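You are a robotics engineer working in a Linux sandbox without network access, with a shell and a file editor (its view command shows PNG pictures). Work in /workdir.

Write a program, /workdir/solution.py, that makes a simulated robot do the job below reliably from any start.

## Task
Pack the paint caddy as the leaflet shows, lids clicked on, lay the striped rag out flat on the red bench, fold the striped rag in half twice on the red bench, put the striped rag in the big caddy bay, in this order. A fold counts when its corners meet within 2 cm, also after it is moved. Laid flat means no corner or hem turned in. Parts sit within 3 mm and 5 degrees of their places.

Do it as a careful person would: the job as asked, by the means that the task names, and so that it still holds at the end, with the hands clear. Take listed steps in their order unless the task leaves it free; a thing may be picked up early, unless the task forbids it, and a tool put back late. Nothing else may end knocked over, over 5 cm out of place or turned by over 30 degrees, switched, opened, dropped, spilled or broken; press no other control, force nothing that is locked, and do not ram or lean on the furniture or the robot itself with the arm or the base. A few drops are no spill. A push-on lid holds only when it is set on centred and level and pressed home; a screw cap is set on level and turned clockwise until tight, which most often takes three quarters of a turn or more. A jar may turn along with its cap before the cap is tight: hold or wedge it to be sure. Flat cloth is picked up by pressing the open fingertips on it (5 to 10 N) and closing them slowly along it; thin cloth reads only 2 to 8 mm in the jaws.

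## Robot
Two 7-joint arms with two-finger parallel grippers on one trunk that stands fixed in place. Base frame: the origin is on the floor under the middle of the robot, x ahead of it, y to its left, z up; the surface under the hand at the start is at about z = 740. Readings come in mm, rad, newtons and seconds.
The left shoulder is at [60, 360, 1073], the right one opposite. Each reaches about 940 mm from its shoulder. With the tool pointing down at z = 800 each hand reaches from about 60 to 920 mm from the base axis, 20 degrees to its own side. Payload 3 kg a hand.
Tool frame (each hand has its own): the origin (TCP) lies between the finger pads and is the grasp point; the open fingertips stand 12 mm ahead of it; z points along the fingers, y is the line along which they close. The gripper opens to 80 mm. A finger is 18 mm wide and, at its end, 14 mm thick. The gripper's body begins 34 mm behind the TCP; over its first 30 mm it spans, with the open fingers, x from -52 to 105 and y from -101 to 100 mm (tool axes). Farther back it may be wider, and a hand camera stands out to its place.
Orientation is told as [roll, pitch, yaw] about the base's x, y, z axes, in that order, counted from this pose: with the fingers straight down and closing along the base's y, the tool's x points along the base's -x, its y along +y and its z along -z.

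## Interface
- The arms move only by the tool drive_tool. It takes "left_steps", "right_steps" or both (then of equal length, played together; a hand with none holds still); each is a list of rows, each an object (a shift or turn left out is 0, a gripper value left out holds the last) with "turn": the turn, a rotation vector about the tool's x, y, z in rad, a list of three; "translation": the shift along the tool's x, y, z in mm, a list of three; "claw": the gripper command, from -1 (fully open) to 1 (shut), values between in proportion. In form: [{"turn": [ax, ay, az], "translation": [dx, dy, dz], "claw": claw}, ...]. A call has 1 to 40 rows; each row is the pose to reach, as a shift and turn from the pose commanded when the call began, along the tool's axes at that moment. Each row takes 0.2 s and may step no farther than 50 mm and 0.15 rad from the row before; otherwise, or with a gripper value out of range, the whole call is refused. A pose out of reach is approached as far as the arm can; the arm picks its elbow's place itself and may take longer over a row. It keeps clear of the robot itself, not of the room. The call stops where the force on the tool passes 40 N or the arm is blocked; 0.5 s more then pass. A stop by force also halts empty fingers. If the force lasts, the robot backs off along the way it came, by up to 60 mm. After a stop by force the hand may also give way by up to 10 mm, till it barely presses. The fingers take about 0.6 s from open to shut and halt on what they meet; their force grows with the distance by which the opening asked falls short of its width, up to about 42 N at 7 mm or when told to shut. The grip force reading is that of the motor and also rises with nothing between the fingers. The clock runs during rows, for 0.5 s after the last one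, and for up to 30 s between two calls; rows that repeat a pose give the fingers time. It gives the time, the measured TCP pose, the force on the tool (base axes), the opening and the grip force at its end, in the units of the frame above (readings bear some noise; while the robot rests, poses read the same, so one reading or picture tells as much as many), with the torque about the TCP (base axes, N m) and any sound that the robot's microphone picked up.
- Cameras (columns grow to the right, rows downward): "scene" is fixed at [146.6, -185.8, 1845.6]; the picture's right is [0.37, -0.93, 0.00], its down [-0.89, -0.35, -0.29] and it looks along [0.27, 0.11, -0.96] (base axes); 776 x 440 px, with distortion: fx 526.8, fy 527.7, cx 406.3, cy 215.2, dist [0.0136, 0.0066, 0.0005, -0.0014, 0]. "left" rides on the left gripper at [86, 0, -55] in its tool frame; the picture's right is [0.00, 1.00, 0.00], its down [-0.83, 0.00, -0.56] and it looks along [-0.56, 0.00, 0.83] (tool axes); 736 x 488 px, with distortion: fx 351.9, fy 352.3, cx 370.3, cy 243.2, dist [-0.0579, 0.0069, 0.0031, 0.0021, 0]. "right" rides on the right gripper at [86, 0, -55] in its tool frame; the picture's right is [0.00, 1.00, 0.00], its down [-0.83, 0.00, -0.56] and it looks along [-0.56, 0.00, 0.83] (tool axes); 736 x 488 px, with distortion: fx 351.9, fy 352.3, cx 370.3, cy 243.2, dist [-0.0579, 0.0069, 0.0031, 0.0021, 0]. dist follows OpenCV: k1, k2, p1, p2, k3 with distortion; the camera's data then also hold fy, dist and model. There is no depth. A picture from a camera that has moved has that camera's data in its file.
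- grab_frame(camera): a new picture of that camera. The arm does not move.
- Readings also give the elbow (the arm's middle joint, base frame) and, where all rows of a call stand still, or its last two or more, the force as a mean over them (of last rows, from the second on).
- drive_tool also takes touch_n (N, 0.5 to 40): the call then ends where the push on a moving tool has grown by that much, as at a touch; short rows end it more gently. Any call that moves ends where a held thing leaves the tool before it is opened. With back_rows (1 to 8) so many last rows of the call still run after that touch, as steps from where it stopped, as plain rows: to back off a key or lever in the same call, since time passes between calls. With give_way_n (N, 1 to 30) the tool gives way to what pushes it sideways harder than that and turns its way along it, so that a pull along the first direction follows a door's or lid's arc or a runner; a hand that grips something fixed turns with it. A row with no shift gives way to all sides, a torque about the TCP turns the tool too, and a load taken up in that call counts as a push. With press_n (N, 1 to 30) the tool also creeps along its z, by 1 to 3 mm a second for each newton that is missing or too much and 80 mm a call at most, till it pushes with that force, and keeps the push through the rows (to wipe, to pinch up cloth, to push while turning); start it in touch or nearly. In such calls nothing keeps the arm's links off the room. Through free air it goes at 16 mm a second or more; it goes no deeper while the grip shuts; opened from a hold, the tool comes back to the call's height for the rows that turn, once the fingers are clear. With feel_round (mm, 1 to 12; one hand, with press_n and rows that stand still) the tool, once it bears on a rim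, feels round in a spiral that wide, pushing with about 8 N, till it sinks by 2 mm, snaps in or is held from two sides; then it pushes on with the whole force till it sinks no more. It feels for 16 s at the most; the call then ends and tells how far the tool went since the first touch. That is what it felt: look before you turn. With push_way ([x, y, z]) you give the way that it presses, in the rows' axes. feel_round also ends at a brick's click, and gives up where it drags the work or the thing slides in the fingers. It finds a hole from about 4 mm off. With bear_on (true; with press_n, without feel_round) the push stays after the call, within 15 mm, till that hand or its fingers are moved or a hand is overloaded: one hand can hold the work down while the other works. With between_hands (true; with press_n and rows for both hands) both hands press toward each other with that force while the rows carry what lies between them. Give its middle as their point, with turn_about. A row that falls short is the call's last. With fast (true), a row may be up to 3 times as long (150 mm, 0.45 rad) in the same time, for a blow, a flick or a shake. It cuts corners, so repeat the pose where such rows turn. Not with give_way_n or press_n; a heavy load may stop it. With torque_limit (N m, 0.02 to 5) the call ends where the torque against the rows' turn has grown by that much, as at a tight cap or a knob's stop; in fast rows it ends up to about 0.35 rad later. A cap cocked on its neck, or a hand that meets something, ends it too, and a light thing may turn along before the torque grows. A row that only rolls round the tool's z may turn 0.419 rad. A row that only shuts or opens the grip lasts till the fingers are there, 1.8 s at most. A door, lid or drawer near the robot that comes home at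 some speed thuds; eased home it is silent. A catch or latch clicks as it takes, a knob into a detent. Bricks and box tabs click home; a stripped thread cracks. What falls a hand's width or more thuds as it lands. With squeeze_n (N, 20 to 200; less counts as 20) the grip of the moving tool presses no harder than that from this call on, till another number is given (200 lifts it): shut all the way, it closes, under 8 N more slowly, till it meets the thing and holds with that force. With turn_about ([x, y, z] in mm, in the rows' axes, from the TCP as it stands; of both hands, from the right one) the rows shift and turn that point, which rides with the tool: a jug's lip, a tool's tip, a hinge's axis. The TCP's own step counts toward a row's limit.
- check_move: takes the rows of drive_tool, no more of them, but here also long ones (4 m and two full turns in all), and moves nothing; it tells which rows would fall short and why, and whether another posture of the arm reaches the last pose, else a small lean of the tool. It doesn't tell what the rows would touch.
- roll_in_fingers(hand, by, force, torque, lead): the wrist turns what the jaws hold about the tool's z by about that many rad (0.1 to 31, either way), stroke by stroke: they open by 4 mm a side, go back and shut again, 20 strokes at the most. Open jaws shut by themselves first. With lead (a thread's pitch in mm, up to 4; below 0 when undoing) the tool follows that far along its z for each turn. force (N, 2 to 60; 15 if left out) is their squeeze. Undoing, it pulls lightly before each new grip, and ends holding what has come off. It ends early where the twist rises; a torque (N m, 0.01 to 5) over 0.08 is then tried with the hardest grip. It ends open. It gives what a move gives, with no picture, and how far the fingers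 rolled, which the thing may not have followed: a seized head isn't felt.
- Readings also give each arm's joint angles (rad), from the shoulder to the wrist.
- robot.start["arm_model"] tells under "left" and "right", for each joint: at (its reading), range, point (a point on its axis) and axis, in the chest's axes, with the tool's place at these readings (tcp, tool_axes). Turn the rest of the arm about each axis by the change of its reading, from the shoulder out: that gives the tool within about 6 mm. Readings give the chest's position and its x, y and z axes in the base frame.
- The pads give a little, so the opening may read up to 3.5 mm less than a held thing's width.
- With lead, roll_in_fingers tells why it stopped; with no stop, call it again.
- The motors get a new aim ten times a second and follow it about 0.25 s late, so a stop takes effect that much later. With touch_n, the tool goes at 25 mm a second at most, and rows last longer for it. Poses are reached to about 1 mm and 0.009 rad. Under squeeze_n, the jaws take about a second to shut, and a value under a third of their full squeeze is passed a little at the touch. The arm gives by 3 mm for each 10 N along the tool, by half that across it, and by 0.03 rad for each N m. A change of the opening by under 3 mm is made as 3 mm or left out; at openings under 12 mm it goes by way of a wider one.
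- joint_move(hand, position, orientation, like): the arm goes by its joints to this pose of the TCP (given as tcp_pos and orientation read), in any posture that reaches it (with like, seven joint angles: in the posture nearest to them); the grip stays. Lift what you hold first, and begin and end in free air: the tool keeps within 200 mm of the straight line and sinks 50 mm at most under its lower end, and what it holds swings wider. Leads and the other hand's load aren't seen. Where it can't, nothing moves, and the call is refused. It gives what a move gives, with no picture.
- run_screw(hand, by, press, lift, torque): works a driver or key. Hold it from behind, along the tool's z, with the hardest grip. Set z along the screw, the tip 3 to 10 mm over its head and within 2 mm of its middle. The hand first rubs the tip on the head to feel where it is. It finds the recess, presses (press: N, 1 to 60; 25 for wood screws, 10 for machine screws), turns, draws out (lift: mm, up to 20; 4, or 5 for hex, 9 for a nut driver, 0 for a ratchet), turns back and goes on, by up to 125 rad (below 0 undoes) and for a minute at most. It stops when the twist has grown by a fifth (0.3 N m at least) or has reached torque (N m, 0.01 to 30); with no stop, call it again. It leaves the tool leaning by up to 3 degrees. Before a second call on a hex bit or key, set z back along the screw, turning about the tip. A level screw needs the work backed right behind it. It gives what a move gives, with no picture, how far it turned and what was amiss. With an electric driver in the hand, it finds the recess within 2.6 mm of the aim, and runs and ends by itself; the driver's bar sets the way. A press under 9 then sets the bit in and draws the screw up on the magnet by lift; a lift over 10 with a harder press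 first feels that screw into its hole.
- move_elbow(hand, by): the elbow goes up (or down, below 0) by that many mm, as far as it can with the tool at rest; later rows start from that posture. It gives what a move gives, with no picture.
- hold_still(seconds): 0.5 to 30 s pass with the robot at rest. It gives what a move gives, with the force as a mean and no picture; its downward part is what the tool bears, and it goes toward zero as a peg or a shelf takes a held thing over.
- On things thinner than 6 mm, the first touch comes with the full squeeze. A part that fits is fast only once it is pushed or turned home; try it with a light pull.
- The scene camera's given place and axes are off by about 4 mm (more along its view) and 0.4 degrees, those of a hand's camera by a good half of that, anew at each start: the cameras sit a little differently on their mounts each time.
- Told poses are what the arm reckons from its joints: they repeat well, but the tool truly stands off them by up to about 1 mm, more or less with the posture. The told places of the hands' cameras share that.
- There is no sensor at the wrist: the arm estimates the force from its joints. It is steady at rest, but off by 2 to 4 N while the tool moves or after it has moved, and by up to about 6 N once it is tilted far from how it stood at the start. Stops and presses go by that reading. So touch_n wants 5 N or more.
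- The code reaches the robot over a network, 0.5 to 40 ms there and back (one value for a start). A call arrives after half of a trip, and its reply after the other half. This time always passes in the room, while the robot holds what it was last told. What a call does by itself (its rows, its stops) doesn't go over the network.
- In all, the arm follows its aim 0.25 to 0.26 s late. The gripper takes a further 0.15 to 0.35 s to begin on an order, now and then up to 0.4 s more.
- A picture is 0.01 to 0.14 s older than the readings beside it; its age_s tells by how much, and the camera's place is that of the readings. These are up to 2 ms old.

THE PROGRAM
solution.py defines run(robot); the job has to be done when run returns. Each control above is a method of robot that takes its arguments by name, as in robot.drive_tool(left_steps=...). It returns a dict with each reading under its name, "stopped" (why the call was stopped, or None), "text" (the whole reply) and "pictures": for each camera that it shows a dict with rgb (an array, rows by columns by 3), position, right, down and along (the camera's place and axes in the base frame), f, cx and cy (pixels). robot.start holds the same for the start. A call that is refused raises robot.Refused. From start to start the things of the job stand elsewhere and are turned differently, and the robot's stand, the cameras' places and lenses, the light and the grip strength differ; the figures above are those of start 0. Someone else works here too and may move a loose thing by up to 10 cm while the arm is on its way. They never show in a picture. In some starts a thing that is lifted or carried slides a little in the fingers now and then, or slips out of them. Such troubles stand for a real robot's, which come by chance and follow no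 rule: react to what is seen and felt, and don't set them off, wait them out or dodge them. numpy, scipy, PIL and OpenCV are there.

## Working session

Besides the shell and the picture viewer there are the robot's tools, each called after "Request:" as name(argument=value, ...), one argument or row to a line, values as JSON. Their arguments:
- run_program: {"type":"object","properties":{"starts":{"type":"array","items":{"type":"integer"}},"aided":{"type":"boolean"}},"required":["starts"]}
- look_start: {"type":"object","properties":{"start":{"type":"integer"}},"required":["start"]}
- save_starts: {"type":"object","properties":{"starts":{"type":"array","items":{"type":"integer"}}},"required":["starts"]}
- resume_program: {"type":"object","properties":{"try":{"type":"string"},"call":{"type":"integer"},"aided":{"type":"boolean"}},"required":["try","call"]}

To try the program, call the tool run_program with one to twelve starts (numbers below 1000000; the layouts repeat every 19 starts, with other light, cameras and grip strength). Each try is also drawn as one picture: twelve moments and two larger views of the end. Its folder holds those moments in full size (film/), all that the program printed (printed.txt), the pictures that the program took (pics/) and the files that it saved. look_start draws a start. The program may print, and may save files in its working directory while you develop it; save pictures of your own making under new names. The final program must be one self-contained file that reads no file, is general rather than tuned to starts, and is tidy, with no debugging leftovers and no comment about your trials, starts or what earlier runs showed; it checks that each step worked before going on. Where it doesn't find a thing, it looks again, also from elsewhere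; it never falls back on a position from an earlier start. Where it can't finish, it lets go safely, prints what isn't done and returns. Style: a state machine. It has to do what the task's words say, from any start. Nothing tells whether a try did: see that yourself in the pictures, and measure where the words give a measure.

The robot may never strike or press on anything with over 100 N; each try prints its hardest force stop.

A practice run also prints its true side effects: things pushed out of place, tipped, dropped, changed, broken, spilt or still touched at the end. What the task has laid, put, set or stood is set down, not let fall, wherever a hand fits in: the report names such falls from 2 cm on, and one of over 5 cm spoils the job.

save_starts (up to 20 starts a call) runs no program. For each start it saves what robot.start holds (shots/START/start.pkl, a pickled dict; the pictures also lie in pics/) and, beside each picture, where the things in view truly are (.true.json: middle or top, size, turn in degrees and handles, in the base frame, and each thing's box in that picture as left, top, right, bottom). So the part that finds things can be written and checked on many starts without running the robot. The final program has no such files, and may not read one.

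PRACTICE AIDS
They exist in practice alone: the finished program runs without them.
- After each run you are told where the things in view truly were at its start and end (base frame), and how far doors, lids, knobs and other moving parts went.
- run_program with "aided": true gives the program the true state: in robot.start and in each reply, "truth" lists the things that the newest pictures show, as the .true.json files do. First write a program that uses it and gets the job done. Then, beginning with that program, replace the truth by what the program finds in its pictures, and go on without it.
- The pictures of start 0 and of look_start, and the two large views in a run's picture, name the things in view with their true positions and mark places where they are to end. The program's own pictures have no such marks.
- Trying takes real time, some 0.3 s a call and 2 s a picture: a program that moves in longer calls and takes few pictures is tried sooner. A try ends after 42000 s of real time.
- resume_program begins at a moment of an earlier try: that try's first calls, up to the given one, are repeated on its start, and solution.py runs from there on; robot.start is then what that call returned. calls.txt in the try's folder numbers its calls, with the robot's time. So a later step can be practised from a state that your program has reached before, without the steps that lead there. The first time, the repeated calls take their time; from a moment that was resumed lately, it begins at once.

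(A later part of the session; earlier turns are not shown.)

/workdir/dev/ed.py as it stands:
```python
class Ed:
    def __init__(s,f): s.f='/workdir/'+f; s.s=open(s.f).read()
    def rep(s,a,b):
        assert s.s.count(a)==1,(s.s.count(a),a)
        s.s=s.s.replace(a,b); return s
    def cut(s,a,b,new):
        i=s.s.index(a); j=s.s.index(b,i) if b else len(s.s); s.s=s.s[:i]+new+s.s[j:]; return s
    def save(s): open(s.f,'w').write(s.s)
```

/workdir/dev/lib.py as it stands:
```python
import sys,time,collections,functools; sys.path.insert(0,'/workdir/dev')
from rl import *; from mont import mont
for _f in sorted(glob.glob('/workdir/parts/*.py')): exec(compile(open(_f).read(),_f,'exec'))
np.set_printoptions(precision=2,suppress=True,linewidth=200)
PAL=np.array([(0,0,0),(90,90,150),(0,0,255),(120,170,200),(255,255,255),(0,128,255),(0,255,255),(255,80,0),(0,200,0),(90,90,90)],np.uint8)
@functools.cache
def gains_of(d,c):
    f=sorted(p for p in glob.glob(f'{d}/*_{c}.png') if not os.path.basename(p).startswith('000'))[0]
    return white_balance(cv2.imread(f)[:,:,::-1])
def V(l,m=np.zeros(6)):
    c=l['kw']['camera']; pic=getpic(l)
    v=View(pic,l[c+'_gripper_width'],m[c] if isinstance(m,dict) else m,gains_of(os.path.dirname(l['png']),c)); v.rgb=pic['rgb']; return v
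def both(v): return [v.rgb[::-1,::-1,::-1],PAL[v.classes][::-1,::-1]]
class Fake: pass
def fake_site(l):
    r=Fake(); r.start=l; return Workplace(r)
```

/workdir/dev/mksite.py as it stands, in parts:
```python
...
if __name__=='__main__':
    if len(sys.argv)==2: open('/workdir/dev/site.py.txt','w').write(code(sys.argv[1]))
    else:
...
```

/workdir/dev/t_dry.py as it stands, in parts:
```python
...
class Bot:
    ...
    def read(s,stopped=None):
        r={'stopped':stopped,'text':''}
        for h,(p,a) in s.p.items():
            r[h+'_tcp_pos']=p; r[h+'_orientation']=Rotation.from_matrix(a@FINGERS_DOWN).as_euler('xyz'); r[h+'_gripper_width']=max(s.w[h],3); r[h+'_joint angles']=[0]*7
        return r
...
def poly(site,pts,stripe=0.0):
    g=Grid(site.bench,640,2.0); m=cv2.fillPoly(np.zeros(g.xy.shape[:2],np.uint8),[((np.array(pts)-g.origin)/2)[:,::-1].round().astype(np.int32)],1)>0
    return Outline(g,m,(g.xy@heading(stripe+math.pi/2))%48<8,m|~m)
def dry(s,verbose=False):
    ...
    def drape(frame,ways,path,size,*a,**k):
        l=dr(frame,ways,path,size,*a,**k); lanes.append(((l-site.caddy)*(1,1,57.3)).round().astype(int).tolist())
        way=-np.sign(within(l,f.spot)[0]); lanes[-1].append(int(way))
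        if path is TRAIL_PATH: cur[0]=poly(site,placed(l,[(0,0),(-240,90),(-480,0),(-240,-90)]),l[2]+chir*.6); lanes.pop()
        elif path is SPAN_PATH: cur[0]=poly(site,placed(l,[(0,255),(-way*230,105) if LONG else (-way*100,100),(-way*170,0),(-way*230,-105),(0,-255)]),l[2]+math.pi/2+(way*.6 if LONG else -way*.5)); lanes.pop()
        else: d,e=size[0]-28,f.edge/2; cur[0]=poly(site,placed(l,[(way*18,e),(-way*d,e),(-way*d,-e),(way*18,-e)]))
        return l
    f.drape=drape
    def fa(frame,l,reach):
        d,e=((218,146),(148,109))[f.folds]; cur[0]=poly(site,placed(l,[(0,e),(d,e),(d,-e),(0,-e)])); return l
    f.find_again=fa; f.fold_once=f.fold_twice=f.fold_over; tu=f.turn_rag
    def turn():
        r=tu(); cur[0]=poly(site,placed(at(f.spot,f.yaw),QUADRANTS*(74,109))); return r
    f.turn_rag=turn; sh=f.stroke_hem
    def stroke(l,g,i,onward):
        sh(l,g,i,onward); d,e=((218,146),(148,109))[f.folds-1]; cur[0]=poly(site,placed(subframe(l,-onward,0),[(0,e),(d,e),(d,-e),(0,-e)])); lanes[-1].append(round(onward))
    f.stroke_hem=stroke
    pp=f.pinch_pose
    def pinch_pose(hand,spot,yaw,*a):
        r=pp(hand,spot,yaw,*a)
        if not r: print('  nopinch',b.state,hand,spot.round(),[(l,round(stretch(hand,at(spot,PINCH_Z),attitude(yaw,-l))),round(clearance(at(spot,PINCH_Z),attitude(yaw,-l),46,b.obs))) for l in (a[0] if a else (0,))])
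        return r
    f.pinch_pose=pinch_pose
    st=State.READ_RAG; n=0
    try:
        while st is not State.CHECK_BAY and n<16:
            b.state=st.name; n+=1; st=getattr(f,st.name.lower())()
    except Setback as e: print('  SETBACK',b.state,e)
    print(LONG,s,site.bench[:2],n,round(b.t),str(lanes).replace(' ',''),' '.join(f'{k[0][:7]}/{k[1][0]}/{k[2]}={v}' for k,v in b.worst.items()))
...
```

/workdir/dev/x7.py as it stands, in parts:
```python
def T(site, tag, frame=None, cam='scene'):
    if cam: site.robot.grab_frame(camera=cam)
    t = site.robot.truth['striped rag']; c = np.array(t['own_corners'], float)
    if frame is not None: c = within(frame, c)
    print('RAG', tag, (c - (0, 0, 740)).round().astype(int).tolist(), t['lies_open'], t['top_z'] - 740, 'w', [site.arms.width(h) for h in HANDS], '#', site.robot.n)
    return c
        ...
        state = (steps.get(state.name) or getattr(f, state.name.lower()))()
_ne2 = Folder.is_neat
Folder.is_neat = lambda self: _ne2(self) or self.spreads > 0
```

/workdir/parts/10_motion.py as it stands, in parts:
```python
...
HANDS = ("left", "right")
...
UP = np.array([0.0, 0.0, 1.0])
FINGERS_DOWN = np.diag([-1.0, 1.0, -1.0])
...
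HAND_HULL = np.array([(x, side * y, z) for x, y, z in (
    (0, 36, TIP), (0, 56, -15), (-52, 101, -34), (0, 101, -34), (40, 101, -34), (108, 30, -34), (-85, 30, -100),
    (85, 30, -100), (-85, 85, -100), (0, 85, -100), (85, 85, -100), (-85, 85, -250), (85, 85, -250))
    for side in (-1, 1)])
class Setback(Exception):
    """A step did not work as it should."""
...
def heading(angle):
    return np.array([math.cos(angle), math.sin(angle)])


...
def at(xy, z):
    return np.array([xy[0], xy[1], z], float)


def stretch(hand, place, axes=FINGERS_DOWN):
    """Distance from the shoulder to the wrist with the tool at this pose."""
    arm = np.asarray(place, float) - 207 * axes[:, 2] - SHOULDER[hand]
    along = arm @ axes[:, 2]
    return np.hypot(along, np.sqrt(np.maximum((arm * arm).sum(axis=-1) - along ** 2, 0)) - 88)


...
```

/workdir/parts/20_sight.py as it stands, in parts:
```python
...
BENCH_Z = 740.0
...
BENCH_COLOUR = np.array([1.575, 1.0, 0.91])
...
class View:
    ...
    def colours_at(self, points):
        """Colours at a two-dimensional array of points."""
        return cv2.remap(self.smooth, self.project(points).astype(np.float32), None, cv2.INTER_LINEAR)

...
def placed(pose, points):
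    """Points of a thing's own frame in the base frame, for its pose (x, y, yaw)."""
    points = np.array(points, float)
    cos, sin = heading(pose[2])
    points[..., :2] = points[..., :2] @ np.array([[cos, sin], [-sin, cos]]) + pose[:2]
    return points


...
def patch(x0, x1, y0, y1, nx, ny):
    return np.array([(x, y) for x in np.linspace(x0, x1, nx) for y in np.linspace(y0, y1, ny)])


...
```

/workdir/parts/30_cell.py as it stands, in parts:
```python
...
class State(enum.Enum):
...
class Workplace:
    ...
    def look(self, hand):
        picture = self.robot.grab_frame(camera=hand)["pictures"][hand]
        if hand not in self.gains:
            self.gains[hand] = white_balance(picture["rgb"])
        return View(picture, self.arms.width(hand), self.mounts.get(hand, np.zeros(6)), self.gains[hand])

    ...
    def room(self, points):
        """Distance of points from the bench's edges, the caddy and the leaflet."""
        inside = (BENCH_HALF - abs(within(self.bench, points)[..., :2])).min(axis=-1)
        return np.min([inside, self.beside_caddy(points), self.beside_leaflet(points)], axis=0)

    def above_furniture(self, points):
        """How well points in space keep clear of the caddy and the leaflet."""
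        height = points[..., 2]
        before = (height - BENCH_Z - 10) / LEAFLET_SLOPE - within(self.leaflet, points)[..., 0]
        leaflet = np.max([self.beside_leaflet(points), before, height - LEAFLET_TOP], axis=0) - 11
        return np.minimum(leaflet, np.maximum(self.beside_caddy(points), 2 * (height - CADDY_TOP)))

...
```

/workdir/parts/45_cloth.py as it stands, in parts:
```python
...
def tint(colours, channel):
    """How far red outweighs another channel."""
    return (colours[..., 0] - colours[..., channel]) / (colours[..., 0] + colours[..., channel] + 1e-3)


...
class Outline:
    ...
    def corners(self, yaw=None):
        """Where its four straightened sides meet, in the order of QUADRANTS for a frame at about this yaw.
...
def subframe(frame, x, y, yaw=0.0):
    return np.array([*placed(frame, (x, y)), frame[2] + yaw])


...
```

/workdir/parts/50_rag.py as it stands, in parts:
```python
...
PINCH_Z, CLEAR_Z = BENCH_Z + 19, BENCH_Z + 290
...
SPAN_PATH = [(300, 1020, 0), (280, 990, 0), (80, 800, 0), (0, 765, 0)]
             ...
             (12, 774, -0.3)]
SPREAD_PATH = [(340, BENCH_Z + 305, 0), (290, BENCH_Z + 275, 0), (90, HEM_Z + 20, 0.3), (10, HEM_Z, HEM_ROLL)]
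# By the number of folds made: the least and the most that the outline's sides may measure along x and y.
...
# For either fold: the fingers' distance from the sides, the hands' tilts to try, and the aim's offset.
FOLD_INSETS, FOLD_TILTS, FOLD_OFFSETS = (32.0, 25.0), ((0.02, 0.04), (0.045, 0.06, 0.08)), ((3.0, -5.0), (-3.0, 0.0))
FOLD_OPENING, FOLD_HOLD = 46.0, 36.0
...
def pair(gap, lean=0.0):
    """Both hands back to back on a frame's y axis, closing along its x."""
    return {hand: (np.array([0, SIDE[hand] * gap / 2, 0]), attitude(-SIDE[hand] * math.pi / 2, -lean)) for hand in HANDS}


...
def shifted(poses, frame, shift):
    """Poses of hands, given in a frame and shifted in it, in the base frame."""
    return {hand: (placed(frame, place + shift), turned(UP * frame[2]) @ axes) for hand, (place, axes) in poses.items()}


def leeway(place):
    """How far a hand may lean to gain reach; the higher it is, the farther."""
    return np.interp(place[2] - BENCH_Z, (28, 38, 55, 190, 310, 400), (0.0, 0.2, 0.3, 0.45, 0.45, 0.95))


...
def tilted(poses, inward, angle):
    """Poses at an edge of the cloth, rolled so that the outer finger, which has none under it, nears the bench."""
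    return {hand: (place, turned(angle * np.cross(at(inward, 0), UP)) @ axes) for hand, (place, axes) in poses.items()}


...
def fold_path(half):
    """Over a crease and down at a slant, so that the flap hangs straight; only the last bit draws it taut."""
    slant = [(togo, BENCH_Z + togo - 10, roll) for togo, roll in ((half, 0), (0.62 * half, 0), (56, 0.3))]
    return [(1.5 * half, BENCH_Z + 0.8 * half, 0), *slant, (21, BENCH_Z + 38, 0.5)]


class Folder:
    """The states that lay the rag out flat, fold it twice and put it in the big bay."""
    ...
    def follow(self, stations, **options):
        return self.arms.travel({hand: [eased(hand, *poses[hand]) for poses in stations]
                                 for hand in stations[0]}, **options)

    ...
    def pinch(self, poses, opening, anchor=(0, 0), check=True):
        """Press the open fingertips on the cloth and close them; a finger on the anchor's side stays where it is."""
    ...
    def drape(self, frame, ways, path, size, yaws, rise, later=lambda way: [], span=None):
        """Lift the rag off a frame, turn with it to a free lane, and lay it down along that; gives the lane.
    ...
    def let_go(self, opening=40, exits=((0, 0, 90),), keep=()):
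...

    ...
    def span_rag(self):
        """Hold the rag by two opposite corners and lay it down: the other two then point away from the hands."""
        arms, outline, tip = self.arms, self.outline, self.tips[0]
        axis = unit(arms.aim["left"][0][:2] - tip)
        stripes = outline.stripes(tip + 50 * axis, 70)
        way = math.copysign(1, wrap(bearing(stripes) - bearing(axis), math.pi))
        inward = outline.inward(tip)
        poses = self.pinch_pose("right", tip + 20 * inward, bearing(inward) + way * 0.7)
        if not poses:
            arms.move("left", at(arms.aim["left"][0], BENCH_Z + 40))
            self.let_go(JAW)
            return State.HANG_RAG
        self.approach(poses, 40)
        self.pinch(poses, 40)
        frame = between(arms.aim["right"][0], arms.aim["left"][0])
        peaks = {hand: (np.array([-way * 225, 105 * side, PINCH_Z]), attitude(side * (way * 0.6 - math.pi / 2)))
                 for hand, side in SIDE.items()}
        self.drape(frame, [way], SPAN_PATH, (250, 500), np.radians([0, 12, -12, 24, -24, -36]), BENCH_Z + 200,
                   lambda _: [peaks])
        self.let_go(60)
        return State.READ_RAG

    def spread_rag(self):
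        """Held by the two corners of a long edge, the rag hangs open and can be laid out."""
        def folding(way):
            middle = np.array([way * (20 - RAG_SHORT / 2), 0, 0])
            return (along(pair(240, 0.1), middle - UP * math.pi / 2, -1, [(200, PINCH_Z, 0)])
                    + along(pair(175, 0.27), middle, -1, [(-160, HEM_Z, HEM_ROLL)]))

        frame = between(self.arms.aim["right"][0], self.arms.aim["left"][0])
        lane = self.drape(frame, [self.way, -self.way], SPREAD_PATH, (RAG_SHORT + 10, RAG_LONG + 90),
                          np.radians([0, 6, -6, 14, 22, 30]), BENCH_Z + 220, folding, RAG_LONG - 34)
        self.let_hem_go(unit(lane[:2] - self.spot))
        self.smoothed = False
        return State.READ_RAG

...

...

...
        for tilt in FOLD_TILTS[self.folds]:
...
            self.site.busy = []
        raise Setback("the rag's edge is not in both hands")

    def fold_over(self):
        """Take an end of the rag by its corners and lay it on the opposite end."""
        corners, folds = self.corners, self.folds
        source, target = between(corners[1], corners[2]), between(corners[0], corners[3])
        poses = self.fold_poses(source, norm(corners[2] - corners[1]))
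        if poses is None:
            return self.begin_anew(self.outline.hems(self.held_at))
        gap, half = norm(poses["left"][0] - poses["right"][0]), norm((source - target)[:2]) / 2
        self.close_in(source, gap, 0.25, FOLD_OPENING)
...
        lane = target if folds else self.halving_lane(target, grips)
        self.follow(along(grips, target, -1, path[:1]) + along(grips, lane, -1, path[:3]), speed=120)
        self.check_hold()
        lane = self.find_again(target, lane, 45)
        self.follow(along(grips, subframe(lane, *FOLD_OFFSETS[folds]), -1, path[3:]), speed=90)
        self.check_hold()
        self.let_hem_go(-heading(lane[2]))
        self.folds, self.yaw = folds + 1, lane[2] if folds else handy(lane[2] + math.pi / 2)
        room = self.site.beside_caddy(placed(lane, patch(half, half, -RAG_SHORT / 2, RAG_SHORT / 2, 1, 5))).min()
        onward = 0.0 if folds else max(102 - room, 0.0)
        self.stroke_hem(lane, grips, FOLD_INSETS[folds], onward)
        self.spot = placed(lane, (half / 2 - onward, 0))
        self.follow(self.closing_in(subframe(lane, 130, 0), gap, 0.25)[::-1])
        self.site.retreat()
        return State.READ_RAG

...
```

View /workdir/view/o.png

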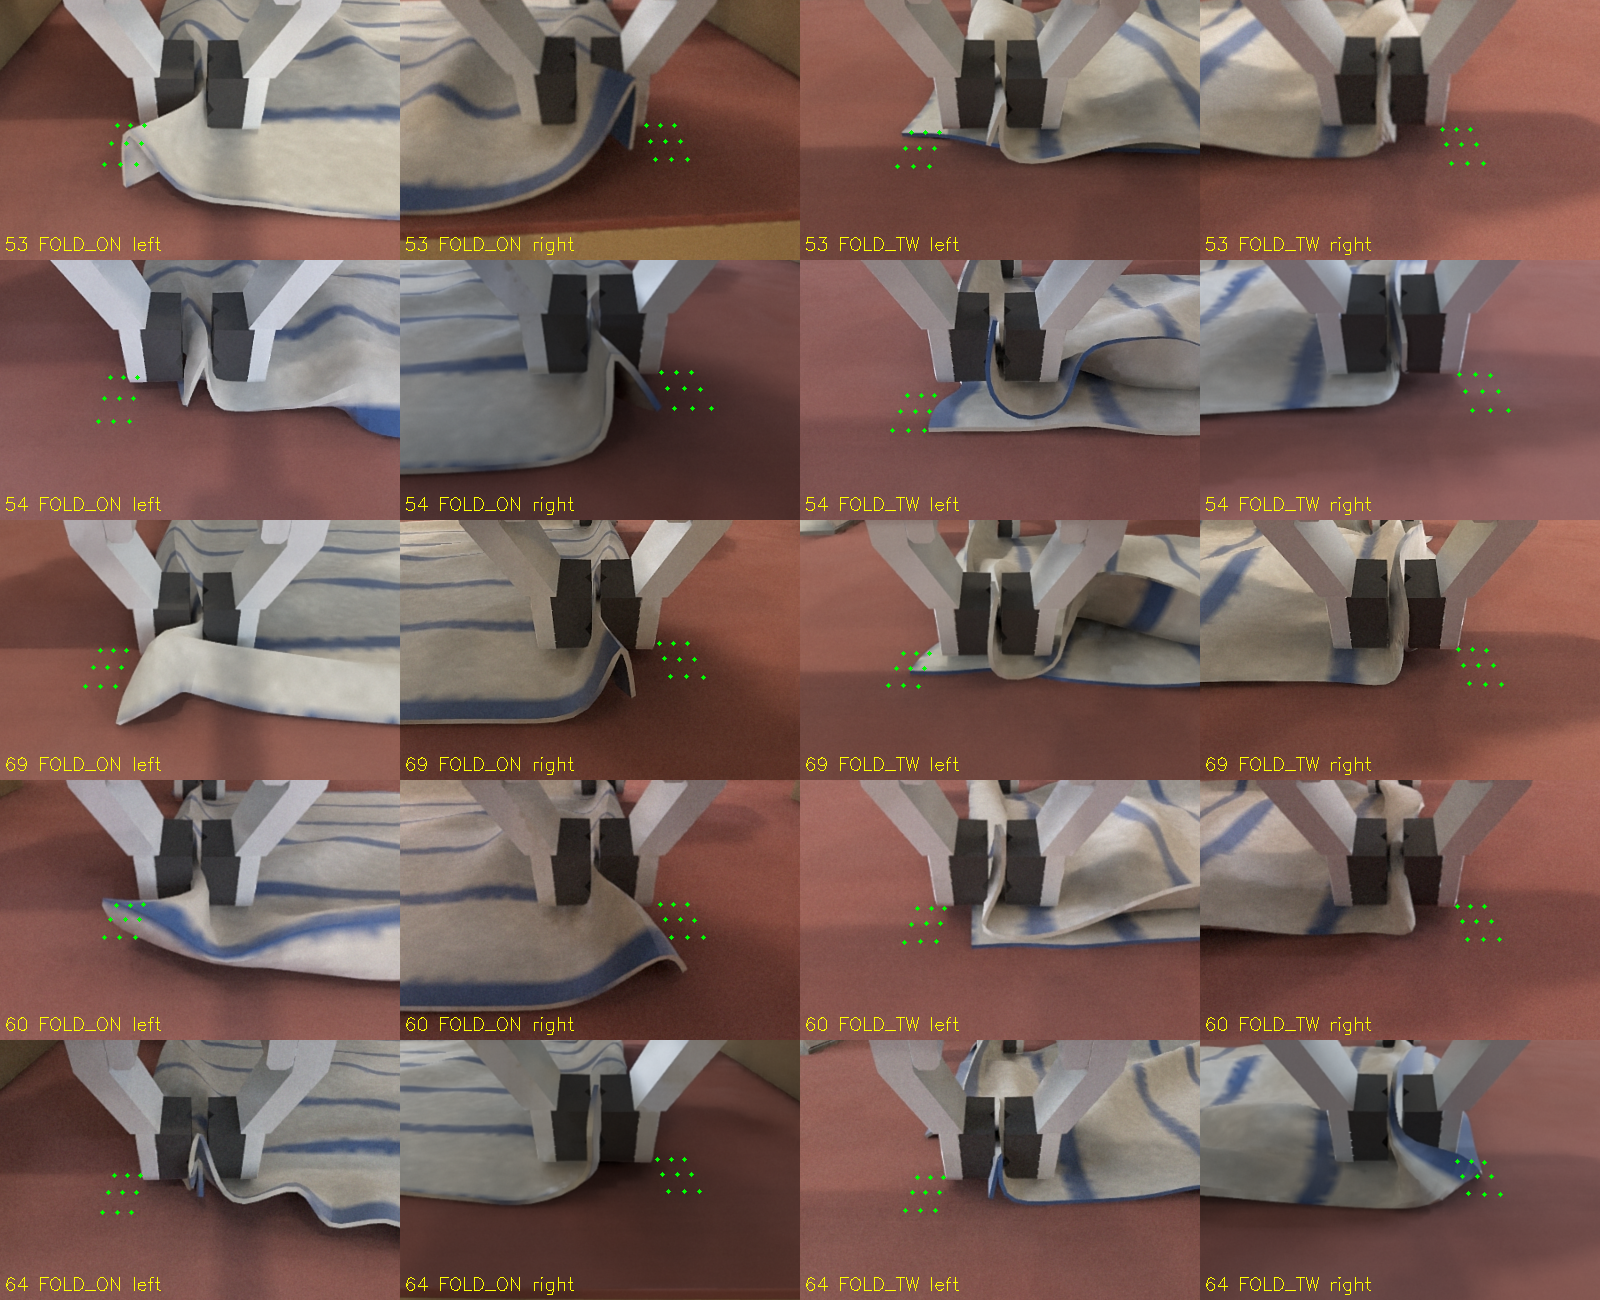

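```bash
cd /workdir; cat > /tmp/p4.py <<'E'
import sys; sys.path.insert(0,'/workdir/dev')
from ed import Ed
e=Ed('parts/50_rag.py')
e.cut('    def shows_cloth(self','    def fold_over(self','''    def left_behind(self, source):
        """Whether a layer still lies where the loose corners of the lifted edge were."""
        spots = placed(at(self.corners[2], source[2]), [[at(xy, BENCH_Z + 2) for xy in patch(-18, -8, -70, -15, 4, 10)]])
        return (tint(self.site.look("left").colours_at(spots), 1) < 0.55 * tint(BENCH_COLOUR, 1)).mean() > 0.3

    def take_layers(self, poses, source):
        """Pinch an edge and raise it a little; where a layer slips under the fingers, try again with more tilt."""
        inward = -heading(source[2])
        for tilt in FOLD_TILTS[self.folds]:
            self.pinch(tilted(poses, inward, tilt), FOLD_OPENING, inward, check=False)
            grips, low = self.grips(subframe(source, 3 - FOLD_HOLD, 0)), dict(self.arms.aim)
            self.follow([shifted(low, np.zeros(3), at(20 * inward, 40))], speed=90)
            if all(map(self.holds, HANDS)) and not (self.folds and self.left_behind(source)):
                return grips
            self.follow([shifted(low, np.zeros(3), 5 * UP)], speed=90)
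            self.site.busy = []
        raise Setback("the rag's edge is not in both hands")

''')
e.rep('''        self.take_layers(poses, heading(source[2]))
        grips, path = self.grips(subframe(source, 3 - FOLD_HOLD, 0)), fold_path(half)
''','''        grips, path = self.take_layers(poses, source), fold_path(half)
''')
e.rep('(32.0, 22.0), ((0.02','(32.0, 25.0), ((0.02')
e.save()
E
python3 /tmp/p4.py; grep -n "BENCH_COLOUR =" parts/20_sight.py
```

```text
8:BENCH_COLOUR = np.array([1.575, 1.0, 0.91])
```

```bash
cd /workdir; cat > /tmp/p5.py <<'E'
import sys; sys.path.insert(0,'/workdir/dev')
from ed import Ed
e=Ed('dev/t_dry.py')
e.rep("(-way*230,105) if LONG else (-way*100,100)","(-way*230,105)").rep("(way*.6 if LONG else -way*.5)","(way*.57 if LONG else -way*.57)").rep("f.edge/2; cur[0]=poly(site,placed(l,[(way*18,e),(-way*d,e),(-way*d,-e),(way*18,-e)]))","214; cur[0]=poly(site,placed(l,[(way*18,e),(-way*d,e),(-way*d,-e),(way*18,-e)]),l[2]+math.pi/2)")
e.rep("f.find_again=fa;","f.find_again=fa; f.left_behind=lambda s:False; ne=f.is_neat; f.is_neat=lambda:ne() and f.spreads>=int(os.environ.get('SP',1));").rep("n<16","n<22")
e.save()
e=Ed('dev/x7.py')
e.cut('_ne2 = Folder.is_neat',None,'''_lb = Folder.left_behind
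def _left(self, source):
    r = _lb(self, source); T(self.site, f'behind {r}', source, 'right')
    return r
Folder.left_behind = _left
_pi = Folder.pinch
def _pinch(self, poses, opening, anchor=(0, 0), check=True):
    _pi(self, poses, opening, anchor, check)
    if not check:
        for h in HANDS: self.site.robot.grab_frame(camera=h)
Folder.pinch = _pinch
''').save()
E
python3 /tmp/p5.py; cd dev; (SP=2 K="((1,1),(0,-1))" timeout 280 python3 t_dry.py 0 6 8 12 13 15 > /tmp/a.txt 2>&1 & SP=2 K="((0,1),(1,-1))" timeout 280 python3 t_dry.py 0 6 8 12 13 15 > /tmp/b.txt 2>&1; wait); cat /tmp/a.txt /tmp/b.txt | cut -c1-250
```

```text
1 0 [570. -75.] 16 212 [[255,565,-6,1],[255,575,-6,1,0,0]] SPREAD_/r/hit=4 FOLD_TW/l/near=9
1 6 [670.  75.] 16 214 [[135,475,-6,1],[135,475,-6,1,75,0]] FOLD_TW/l/near=3
  SETBACK SPREAD_RAG there is no room for the rag on the bench
1 8 [770.  75.] 7 88 [[-145,465,-6,-1]] 
1 12 [ 670. -125.] 16 211 [[145,515,-6,1],[145,515,-6,1,0,0]] SPREAD_/r/hit=16
1 13 [720.  75.] 16 212 [[-115,485,-6,-1],[-115,485,-6,-1,61,0]] 
  nopinch READ_RAG right [460. -10.] [(0, 456, -4)]
  nopinch READ_RAG right [460. -10.] [(0, 456, -4)]
  nopinch READ_RAG right [460. -10.] [(0, 456, -4)]
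  nopinch READ_RAG right [460. -10.] [(0, 456, -4)]
  nopinch READ_RAG right [460. -10.] [(0, 456, -4)]
  nopinch READ_RAG right [460. -10.] [(0, 456, -4)]
  nopinch READ_RAG right [460. -10.] [(0, 456, -4)]
1 15 [770.  75.] 22 305 [] SPAN_RA/r/hit=4
0 0 [570. -75.] 16 210 [[35,595,-6,-1],[35,595,-6,-1,0,0]] 
0 6 [670.  75.] 16 212 [[-85,515,-6,-1],[-85,515,-6,-1,58,0]] FOLD_TW/l/near=6
  SETBACK SPREAD_RAG there is no room for the rag on the bench
0 8 [770.  75.] 5 56 [] SPAN_RA/r/hit=4
0 12 [ 670. -125.] 16 210 [[-55,595,-6,-1],[-55,595,-6,-1,0,0]] 
0 13 [720.  75.] 16 215 [[-115,485,-6,-1],[-115,485,-6,-1,61,0]] 
  SETBACK SPREAD_RAG there is no room for the rag on the bench
0 15 [770.  75.] 7 88 [[-145,465,-6,-1]] 
0 0 [570. -75.] 16 212 [[255,575,-6,1],[255,575,-6,1,0,0]] SPREAD_/r/hit=1 FOLD_TW/l/near=9
0 6 [670.  75.] 16 214 [[135,475,-6,1],[135,475,-6,1,75,0]] FOLD_TW/l/near=3
  SETBACK SPREAD_RAG there is no room for the rag on the bench
0 8 [770.  75.] 7 88 [[-145,465,-6,-1]] 
0 12 [ 670. -125.] 16 211 [[145,545,-6,1],[145,515,-6,1,0,0]] SPREAD_/r/hit=16
0 13 [720.  75.] 16 212 [[-115,485,-6,-1],[-115,485,-6,-1,61,0]] 
  SETBACK SPREAD_RAG there is no room for the rag on the bench
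0 15 [770.  75.] 5 56 [] SPAN_RA/r/hit=4
1 0 [570. -75.] 16 211 [[35,595,-6,-1],[35,595,-6,-1,0,0]] 
1 6 [670.  75.] 16 212 [[-85,515,-6,-1],[-85,515,-6,-1,58,0]] FOLD_TW/l/near=6
  nopinch READ_RAG right [460. -10.] [(0, 456, -4)]
  nopinch READ_RAG right [460. -10.] [(0, 456, -4)]
  nopinch READ_RAG right [460. -10.] [(0, 456, -4)]
  nopinch READ_RAG right [460. -10.] [(0, 456, -4)]
  nopinch READ_RAG right [460. -10.] [(0, 456, -4)]
  nopinch READ_RAG right [460. -10.] [(0, 456, -4)]
  nopinch READ_RAG right [460. -10.] [(0, 456, -4)]
1 8 [770.  75.] 22 305 [] SPAN_RA/r/hit=4
1 12 [ 670. -125.] 16 210 [[-55,595,-6,-1],[-55,595,-6,-1,0,0]] 
1 13 [720.  75.] 16 215 [[-115,485,-6,-1],[-115,485,-6,-1,61,0]] 
  SETBACK SPREAD_RAG there is no room for the rag on the bench
1 15 [770.  75.] 7 88 [[-145,465,-6,-1]] 
```

```bash
cd /workdir/dev; python3 - <<'E'
import re
s=open('t_dry.py').read()
s=s.replace("    st=State.READ_RAG; n=0\n","""    ln=f.lane
    def lane(fp,stations,later,yaws,spots=None):
        r=ln(fp,stations,later,yaws,spots)
        if r is None and b.state=='SPREAD_RAG':
            l=site.caddy+(-145,465,-.1); print('  room',site.room(placed(l,fp)).min().round(), {h:(p.round(),Rotation.from_matrix(a@FINGERS_DOWN).as_euler('xyz')) for h,(p,a) in stations[0].items()})
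            for poses in stations: print('   ',[(h[0],round(stretch(h,p,a)),round(145*leeway(p)),round(site.above_furniture(p+HAND_HULL@a.T).min())) for h,(p,a) in shifted(poses,l,0).items()])
        return r
    f.lane=lane
    st=State.READ_RAG; n=0
""")
open('t_dry.py','w').write(s)
E
SP=2 K="((0,-1),)" timeout 280 python3 t_dry.py 8 15
```

```text
  room 4.0 {'left': (array([ 340.,  198., 1045.]), array([-0.02,  0.  , -1.54])), 'right': (array([ 340., -198., 1045.]), array([0.02, 0.  , 1.6 ]))}
    [('l', 710, 65, 278), ('r', 766, 65, 124)]
    [('l', 656, 65, 283), ('r', 719, 65, 157)]
    [('l', 396, 47, 380), ('r', 518, 47, 90)]
    [('l', 306, 44, 410), ('r', 456, 44, 68)]
    [('l', 251, 53, 419), ('r', 428, 53, 128)]
  room -256.0 {'left': (array([-340.,  198., 1045.]), array([-0.02,  0.  , -1.54])), 'right': (array([-340., -198., 1045.]), array([0.02, 0.  , 1.6 ]))}
    [('l', 196, 65, 588), ('r', 418, 65, 513)]
    [('l', 184, 65, 542), ('r', 409, 65, 453)]
    [('l', 336, 47, 410), ('r', 481, 47, 80)]
    [('l', 478, 44, 343), ('r', 576, 44, 56)]
    [('l', 509, 53, 324), ('r', 598, 53, 97)]
  SETBACK SPREAD_RAG there is no room for the rag on the bench
0 8 [770.  75.] 5 56 [] SPAN_RA/r/hit=4
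  room -256.0 {'left': (array([-340.,  198., 1045.]), array([ 0.02,  0.  , -1.6 ])), 'right': (array([-340., -198., 1045.]), array([-0.02, -0.  ,  1.54]))}
    [('l', 193, 65, 585), ('r', 418, 65, 513)]
    [('l', 179, 65, 550), ('r', 408, 65, 453)]
    [('l', 328, 47, 406), ('r', 476, 47, 90)]
    [('l', 469, 44, 388), ('r', 570, 44, 49)]
    [('l', 501, 53, 392), ('r', 592, 53, 100)]
  room 4.0 {'left': (array([ 340.,  198., 1045.]), array([-0.02,  0.  , -1.57])), 'right': (array([ 340., -198., 1045.]), array([0.02, 0.  , 1.57]))}
    [('l', 710, 65, 363), ('r', 766, 65, 105)]
    [('l', 656, 65, 368), ('r', 719, 65, 138)]
    [('l', 396, 47, 396), ('r', 518, 47, 89)]
    [('l', 306, 44, 407), ('r', 456, 44, 67)]
    [('l', 251, 53, 418), ('r', 427, 53, 129)]
  room -256.0 {'left': (array([-340.,  198., 1045.]), array([-0.02,  0.  , -1.57])), 'right': (array([-340., -198., 1045.]), array([0.02, 0.  , 1.57]))}
    [('l', 196, 65, 586), ('r', 418, 65, 513)]
    [('l', 184, 65, 542), ('r', 409, 65, 453)]
    [('l', 336, 47, 408), ('r', 481, 47, 81)]
    [('l', 478, 44, 390), ('r', 576, 44, 53)]
    [('l', 509, 53, 395), ('r', 598, 53, 98)]
  SETBACK SPREAD_RAG there is no room for the rag on the bench
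0 15 [770.  75.] 7 88 [[-145,465,-6,-1]] 
```

```bash
cd /workdir; cat > /tmp/p6.py <<'E'
import sys; sys.path.insert(0,'/workdir/dev')
from ed import Ed
e=Ed('parts/50_rag.py')
e.rep("(0.0, 0.2, 0.3, 0.45, 0.45, 0.95)","(0.0, 0.2, 0.3, 0.45, 0.55, 0.95)")
e.rep("[(340, BENCH_Z + 305, 0), (290, BENCH_Z + 275, 0)","[(330, BENCH_Z + 305, 0), (285, BENCH_Z + 275, 0)")
e.rep("[0, 6, -6, 14, 22, 30]","[0, 6, -6, 14, -14, 22, 30]")
e.cut('        peaks = {hand','        self.let_go(60)','''        ends = [shifted(pair(410), np.array([-way * 110, -side * 75, side * way * 0.58]), UP * PINCH_Z) for side in (1, -1)]
        self.drape(frame, [way], SPAN_PATH, (250, 540), np.radians([0, 12, -12, 24, -24, -36]), BENCH_Z + 200,
                   lambda _: ends)
''')
e.save()
E
python3 /tmp/p6.py; cd dev; (SP=2 K="((1,1),(0,-1))" timeout 400 python3 t_dry.py 2 6 7 8 9 13 15 > /tmp/a.txt 2>&1 & SP=2 K="((0,1),(1,-1))" timeout 400 python3 t_dry.py 2 6 7 8 9 13 15 > /tmp/b.txt 2>&1; wait); cat /tmp/a.txt /tmp/b.txt | uniq | cut -c1-250
```

```text
  nopinch FOLD_TWICE right [652. 315.] [(0.27, 776, 152), (0.35, 765, 144)]
1 2 [620.  25.] 22 312 [[175,545,-14,1],[175,545,-14,1,0],[175,545,-14,1],[175,545,-14,1,0]] FOLD_ON/r/far=245 FOLD_ON/l/twist=33
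  nopinch FOLD_TWICE right [682. 325.] [(0.27, 803, 163), (0.35, 793, 149)]
1 6 [670.  75.] 22 312 [[155,505,-14,1],[155,505,-14,1,0],[155,505,-14,1],[155,505,-14,1,0]] FOLD_ON/r/far=265 FOLD_ON/l/twist=33
  nopinch FOLD_TWICE right [750. 273.] [(0.27, 816, 114), (0.35, 807, 110)]
1 7 [720.  25.] 22 307 [[-75,565,-14,-1],[-75,565,-14,-1,0],[-75,565,-14,-1],[-75,565,-14,-1,0]] FOLD_ON/r/far=244 FOLD_ON/l/twist=24
  room -256.0 {'left': (array([-330.,  198., 1045.]), array([ 0.02,  0.  , -1.54])), 'right': (array([-330., -198., 1045.]), array([-0.02,  0.  ,  1.6 ]))}
    [('l', 194, 79, 583), ('r', 418, 79, 513)]
    [('l', 181, 76, 550), ('r', 409, 76, 453)]
    [('l', 328, 47, 410), ('r', 476, 47, 89)]
    [('l', 469, 44, 346), ('r', 570, 44, 55)]
    [('l', 501, 53, 327), ('r', 591, 53, 100)]
1 8 [770.  75.] 16 216 [[-125,475,-6,-1],[-125,485,-6,-1,81,0]] 
1 9 [670. -75.] 16 211 [[-55,585,-14,-1],[-55,585,-14,-1,0,0]] 
  nopinch FOLD_TWICE right [750. 283.] [(0.27, 823, 144), (0.35, 813, 132)]
1 13 [720.  75.] 22 307 [[-75,525,-14,-1],[-75,525,-14,-1,0],[-75,525,-14,-1],[-75,525,-14,-1,0]] FOLD_ON/r/far=253 FOLD_ON/l/twist=25
1 15 [770.  75.] 16 212 [[-135,475,-6,-1],[-135,475,-6,-1,81,0]] 
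0 2 [620.  25.] 16 213 [[-35,585,-14,-1],[-35,585,-14,-1,19,0]] FOLD_TW/r/hit=1 FOLD_TW/l/near=10
  nopinch FOLD_TWICE right [710. 333.] [(0.27, 828, 170), (0.35, 818, 148)]
0 6 [670.  75.] 22 309 [[-65,575,-14,-1],[-65,575,-14,-1,0],[-65,575,-14,-1],[-65,575,-14,-1,0]] FOLD_ON/r/far=283 FOLD_ON/l/twist=32
0 7 [720.  25.] 16 211 [[125,445,-6,1],[125,445,-6,1,0,0]] 
  nopinch READ_RAG right [659. 143.] [(0, 702, 52)]
0 8 [770.  75.] 22 304 [] 
0 9 [670. -75.] 16 212 [[165,505,-6,1],[165,505,-6,1,0,0]] 
  room -256.0 {'left': (array([-330.,  198., 1045.]), array([ 0.02,  0.  , -1.6 ])), 'right': (array([-330., -197., 1045.]), array([-0.02,  0.  ,  1.54]))}
    [('l', 187, 79, 580), ('r', 415, 79, 513)]
    [('l', 165, 76, 550), ('r', 401, 76, 453)]
    [('l', 280, 47, 406), ('r', 445, 47, 90)]
    [('l', 420, 44, 388), ('r', 533, 44, 49)]
    [('l', 451, 53, 392), ('r', 552, 53, 100)]
  nopinch FOLD_TWICE right [750. 283.] [(0.27, 823, 144), (0.35, 813, 132)]
  room -256.0 {'left': (array([-330.,  197., 1045.]), array([ 0.02,  0.  , -1.6 ])), 'right': (array([-330., -198., 1045.]), array([-0.02,  0.  ,  1.54]))}
    [('l', 187, 79, 580), ('r', 415, 79, 513)]
    [('l', 165, 76, 550), ('r', 401, 76, 453)]
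    [('l', 280, 47, 406), ('r', 445, 47, 90)]
    [('l', 420, 44, 388), ('r', 533, 44, 49)]
    [('l', 451, 53, 392), ('r', 552, 53, 100)]
  nopinch FOLD_TWICE right [750. 283.] [(0.27, 823, 144), (0.35, 813, 132)]
0 13 [720.  75.] 22 313 [[-75,525,-14,-1],[-75,525,-14,-1,0],[-75,525,-14,-1],[-75,525,-14,-1,0]] FOLD_ON/r/far=253 FOLD_ON/l/twist=25
  room -256.0 {'left': (array([-330.,  197., 1045.]), array([ 0.02,  0.  , -1.6 ])), 'right': (array([-330., -198., 1045.]), array([-0.02, -0.  ,  1.54]))}
    [('l', 195, 79, 580), ('r', 418, 79, 513)]
    [('l', 181, 76, 550), ('r', 409, 76, 453)]
    [('l', 328, 47, 406), ('r', 476, 47, 90)]
    [('l', 469, 44, 388), ('r', 570, 44, 49)]
    [('l', 501, 53, 392), ('r', 592, 53, 100)]
0 15 [770.  75.] 16 216 [[-125,475,-6,-1],[-125,485,-6,-1,81,0]] 
  nopinch FOLD_TWICE right [652. 315.] [(0.27, 776, 152), (0.35, 765, 144)]
0 2 [620.  25.] 22 312 [[175,545,-14,1],[175,545,-14,1,0],[175,545,-14,1],[175,545,-14,1,0]] FOLD_ON/r/far=245 FOLD_ON/l/twist=33
  nopinch FOLD_TWICE right [682. 325.] [(0.27, 803, 163), (0.35, 793, 149)]
0 6 [670.  75.] 22 311 [[155,505,-14,1],[155,505,-14,1,0],[155,505,-14,1],[155,505,-14,1,0]] FOLD_ON/r/far=265 FOLD_ON/l/twist=33
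  nopinch FOLD_TWICE right [750. 273.] [(0.27, 816, 114), (0.35, 807, 110)]
0 7 [720.  25.] 22 308 [[-75,565,-14,-1],[-75,565,-14,-1,0],[-75,565,-14,-1],[-75,565,-14,-1,0]] FOLD_ON/r/far=244 FOLD_ON/l/twist=24
  room -256.0 {'left': (array([-330.,  197., 1045.]), array([ 0.02,  0.  , -1.6 ])), 'right': (array([-330., -198., 1045.]), array([-0.02, -0.  ,  1.54]))}
    [('l', 195, 79, 580), ('r', 418, 79, 513)]
    [('l', 181, 76, 550), ('r', 409, 76, 453)]
    [('l', 328, 47, 406), ('r', 476, 47, 90)]
    [('l', 469, 44, 345), ('r', 570, 44, 49)]
    [('l', 501, 53, 325), ('r', 592, 53, 100)]
0 8 [770.  75.] 16 216 [[-125,475,-6,-1],[-125,485,-6,-1,81,0]] 
0 9 [670. -75.] 16 211 [[-55,585,-14,-1],[-55,585,-14,-1,0,0]] 
  nopinch FOLD_TWICE right [750. 283.] [(0.27, 823, 144), (0.35, 813, 132)]
0 13 [720.  75.] 22 308 [[-75,525,-14,-1],[-75,525,-14,-1,0],[-75,525,-14,-1],[-75,525,-14,-1,0]] FOLD_ON/r/far=253 FOLD_ON/l/twist=25
  nopinch READ_RAG right [659. 143.] [(0, 702, 52)]
0 15 [770.  75.] 22 304 [] 
1 2 [620.  25.] 16 213 [[-35,585,-14,-1],[-35,585,-14,-1,19,0]] FOLD_TW/r/hit=1 FOLD_TW/l/near=10
  nopinch FOLD_TWICE right [710. 333.] [(0.27, 828, 170), (0.35, 818, 148)]
1 6 [670.  75.] 22 308 [[-65,575,-14,-1],[-65,575,-14,-1,0],[-65,575,-14,-1],[-65,575,-14,-1,0]] FOLD_ON/r/far=283 FOLD_ON/l/twist=32
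1 7 [720.  25.] 16 211 [[125,445,-6,1],[125,445,-6,1,0,0]] 
1 8 [770.  75.] 16 212 [[-135,475,-6,-1],[-135,475,-6,-1,81,0]] 
1 9 [670. -75.] 16 212 [[165,505,-6,1],[165,505,-6,1,0,0]] 
  room -256.0 {'left': (array([-330.,  198., 1045.]), array([ 0.02,  0.  , -1.54])), 'right': (array([-330., -197., 1045.]), array([-0.02,  0.  ,  1.6 ]))}
    [('l', 187, 79, 583), ('r', 414, 79, 513)]
    [('l', 164, 76, 550), ('r', 401, 76, 453)]
    [('l', 280, 47, 410), ('r', 445, 47, 89)]
    [('l', 420, 44, 392), ('r', 532, 44, 55)]
    [('l', 451, 53, 397), ('r', 552, 53, 100)]
  nopinch FOLD_TWICE right [750. 283.] [(0.27, 823, 144), (0.35, 813, 132)]
  room -256.0 {'left': (array([-330.,  197., 1045.]), array([ 0.02,  0.  , -1.54])), 'right': (array([-330., -198., 1045.]), array([-0.02,  0.  ,  1.6 ]))}
    [('l', 187, 79, 583), ('r', 414, 79, 513)]
    [('l', 164, 76, 550), ('r', 401, 76, 453)]
    [('l', 280, 47, 410), ('r', 445, 47, 89)]
    [('l', 420, 44, 392), ('r', 532, 44, 55)]
    [('l', 451, 53, 397), ('r', 552, 53, 100)]
  nopinch FOLD_TWICE right [750. 283.] [(0.27, 823, 144), (0.35, 813, 132)]
1 13 [720.  75.] 22 314 [[-75,525,-14,-1],[-75,525,-14,-1,0],[-75,525,-14,-1],[-75,525,-14,-1,0]] FOLD_ON/r/far=253 FOLD_ON/l/twist=25
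  room -256.0 {'left': (array([-330.,  198., 1045.]), array([ 0.02,  0.  , -1.54])), 'right': (array([-330., -198., 1045.]), array([-0.02,  0.  ,  1.6 ]))}
    [('l', 194, 79, 583), ('r', 418, 79, 513)]
    [('l', 181, 76, 550), ('r', 409, 76, 453)]
    [('l', 328, 47, 410), ('r', 476, 47, 89)]
    [('l', 469, 44, 392), ('r', 570, 44, 55)]
    [('l', 501, 53, 397), ('r', 591, 53, 100)]
1 15 [770.  75.] 16 216 [[-125,475,-6,-1],[-125,485,-6,-1,81,0]] 
```

```bash
cd /workdir; ls; ls parts dev; wc -l parts/*.py
```

```text
dev
parts
pics
runs
shots
solution.py
start0
view
dev:
45_cloth_031.py.txt
50_rag_023.py.txt
50_rag_026.py.txt
50_rag_031.py.txt
50_rag_tandem.py.txt
base0.py
build.sh
cam.py
colstat.py
e1.py
e2.py
e3.py
e4.py
e4_016.py
e4_021.py
e5.py
e6.py
e7.py
ed.py
evalsight.py
last.sh
lg.sh
lib.py
mksite.py
mont.py
pm.sh
rl.py
rs.sh
rx.py
site.py.txt
spy.py
summ.py
t2.py
t_a.py
t_cal.py
t_confirm.py
t_dry.py
t_edge.py
t_f2.py
t_heap.py
t_hem.py
t_hold.py
t_rag.py
t_rag2.py
t_sc.py
t_sc2.py
t_slide.py
t_survey.py
t_z.py
tail.py
v024.py
v031.py
v_f2.py
v_span.py
v_spread.py
x7.py

parts:
10_motion.py
20_sight.py
30_cell.py
40_pack.py
45_cloth.py
50_rag.py
90_main.py
   215 parts/10_motion.py
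   531 parts/20_sight.py
   279 parts/30_cell.py
   591 parts/40_pack.py
   155 parts/45_cloth.py
   592 parts/50_rag.py
    54 parts/90_main.py
  2417 total
```

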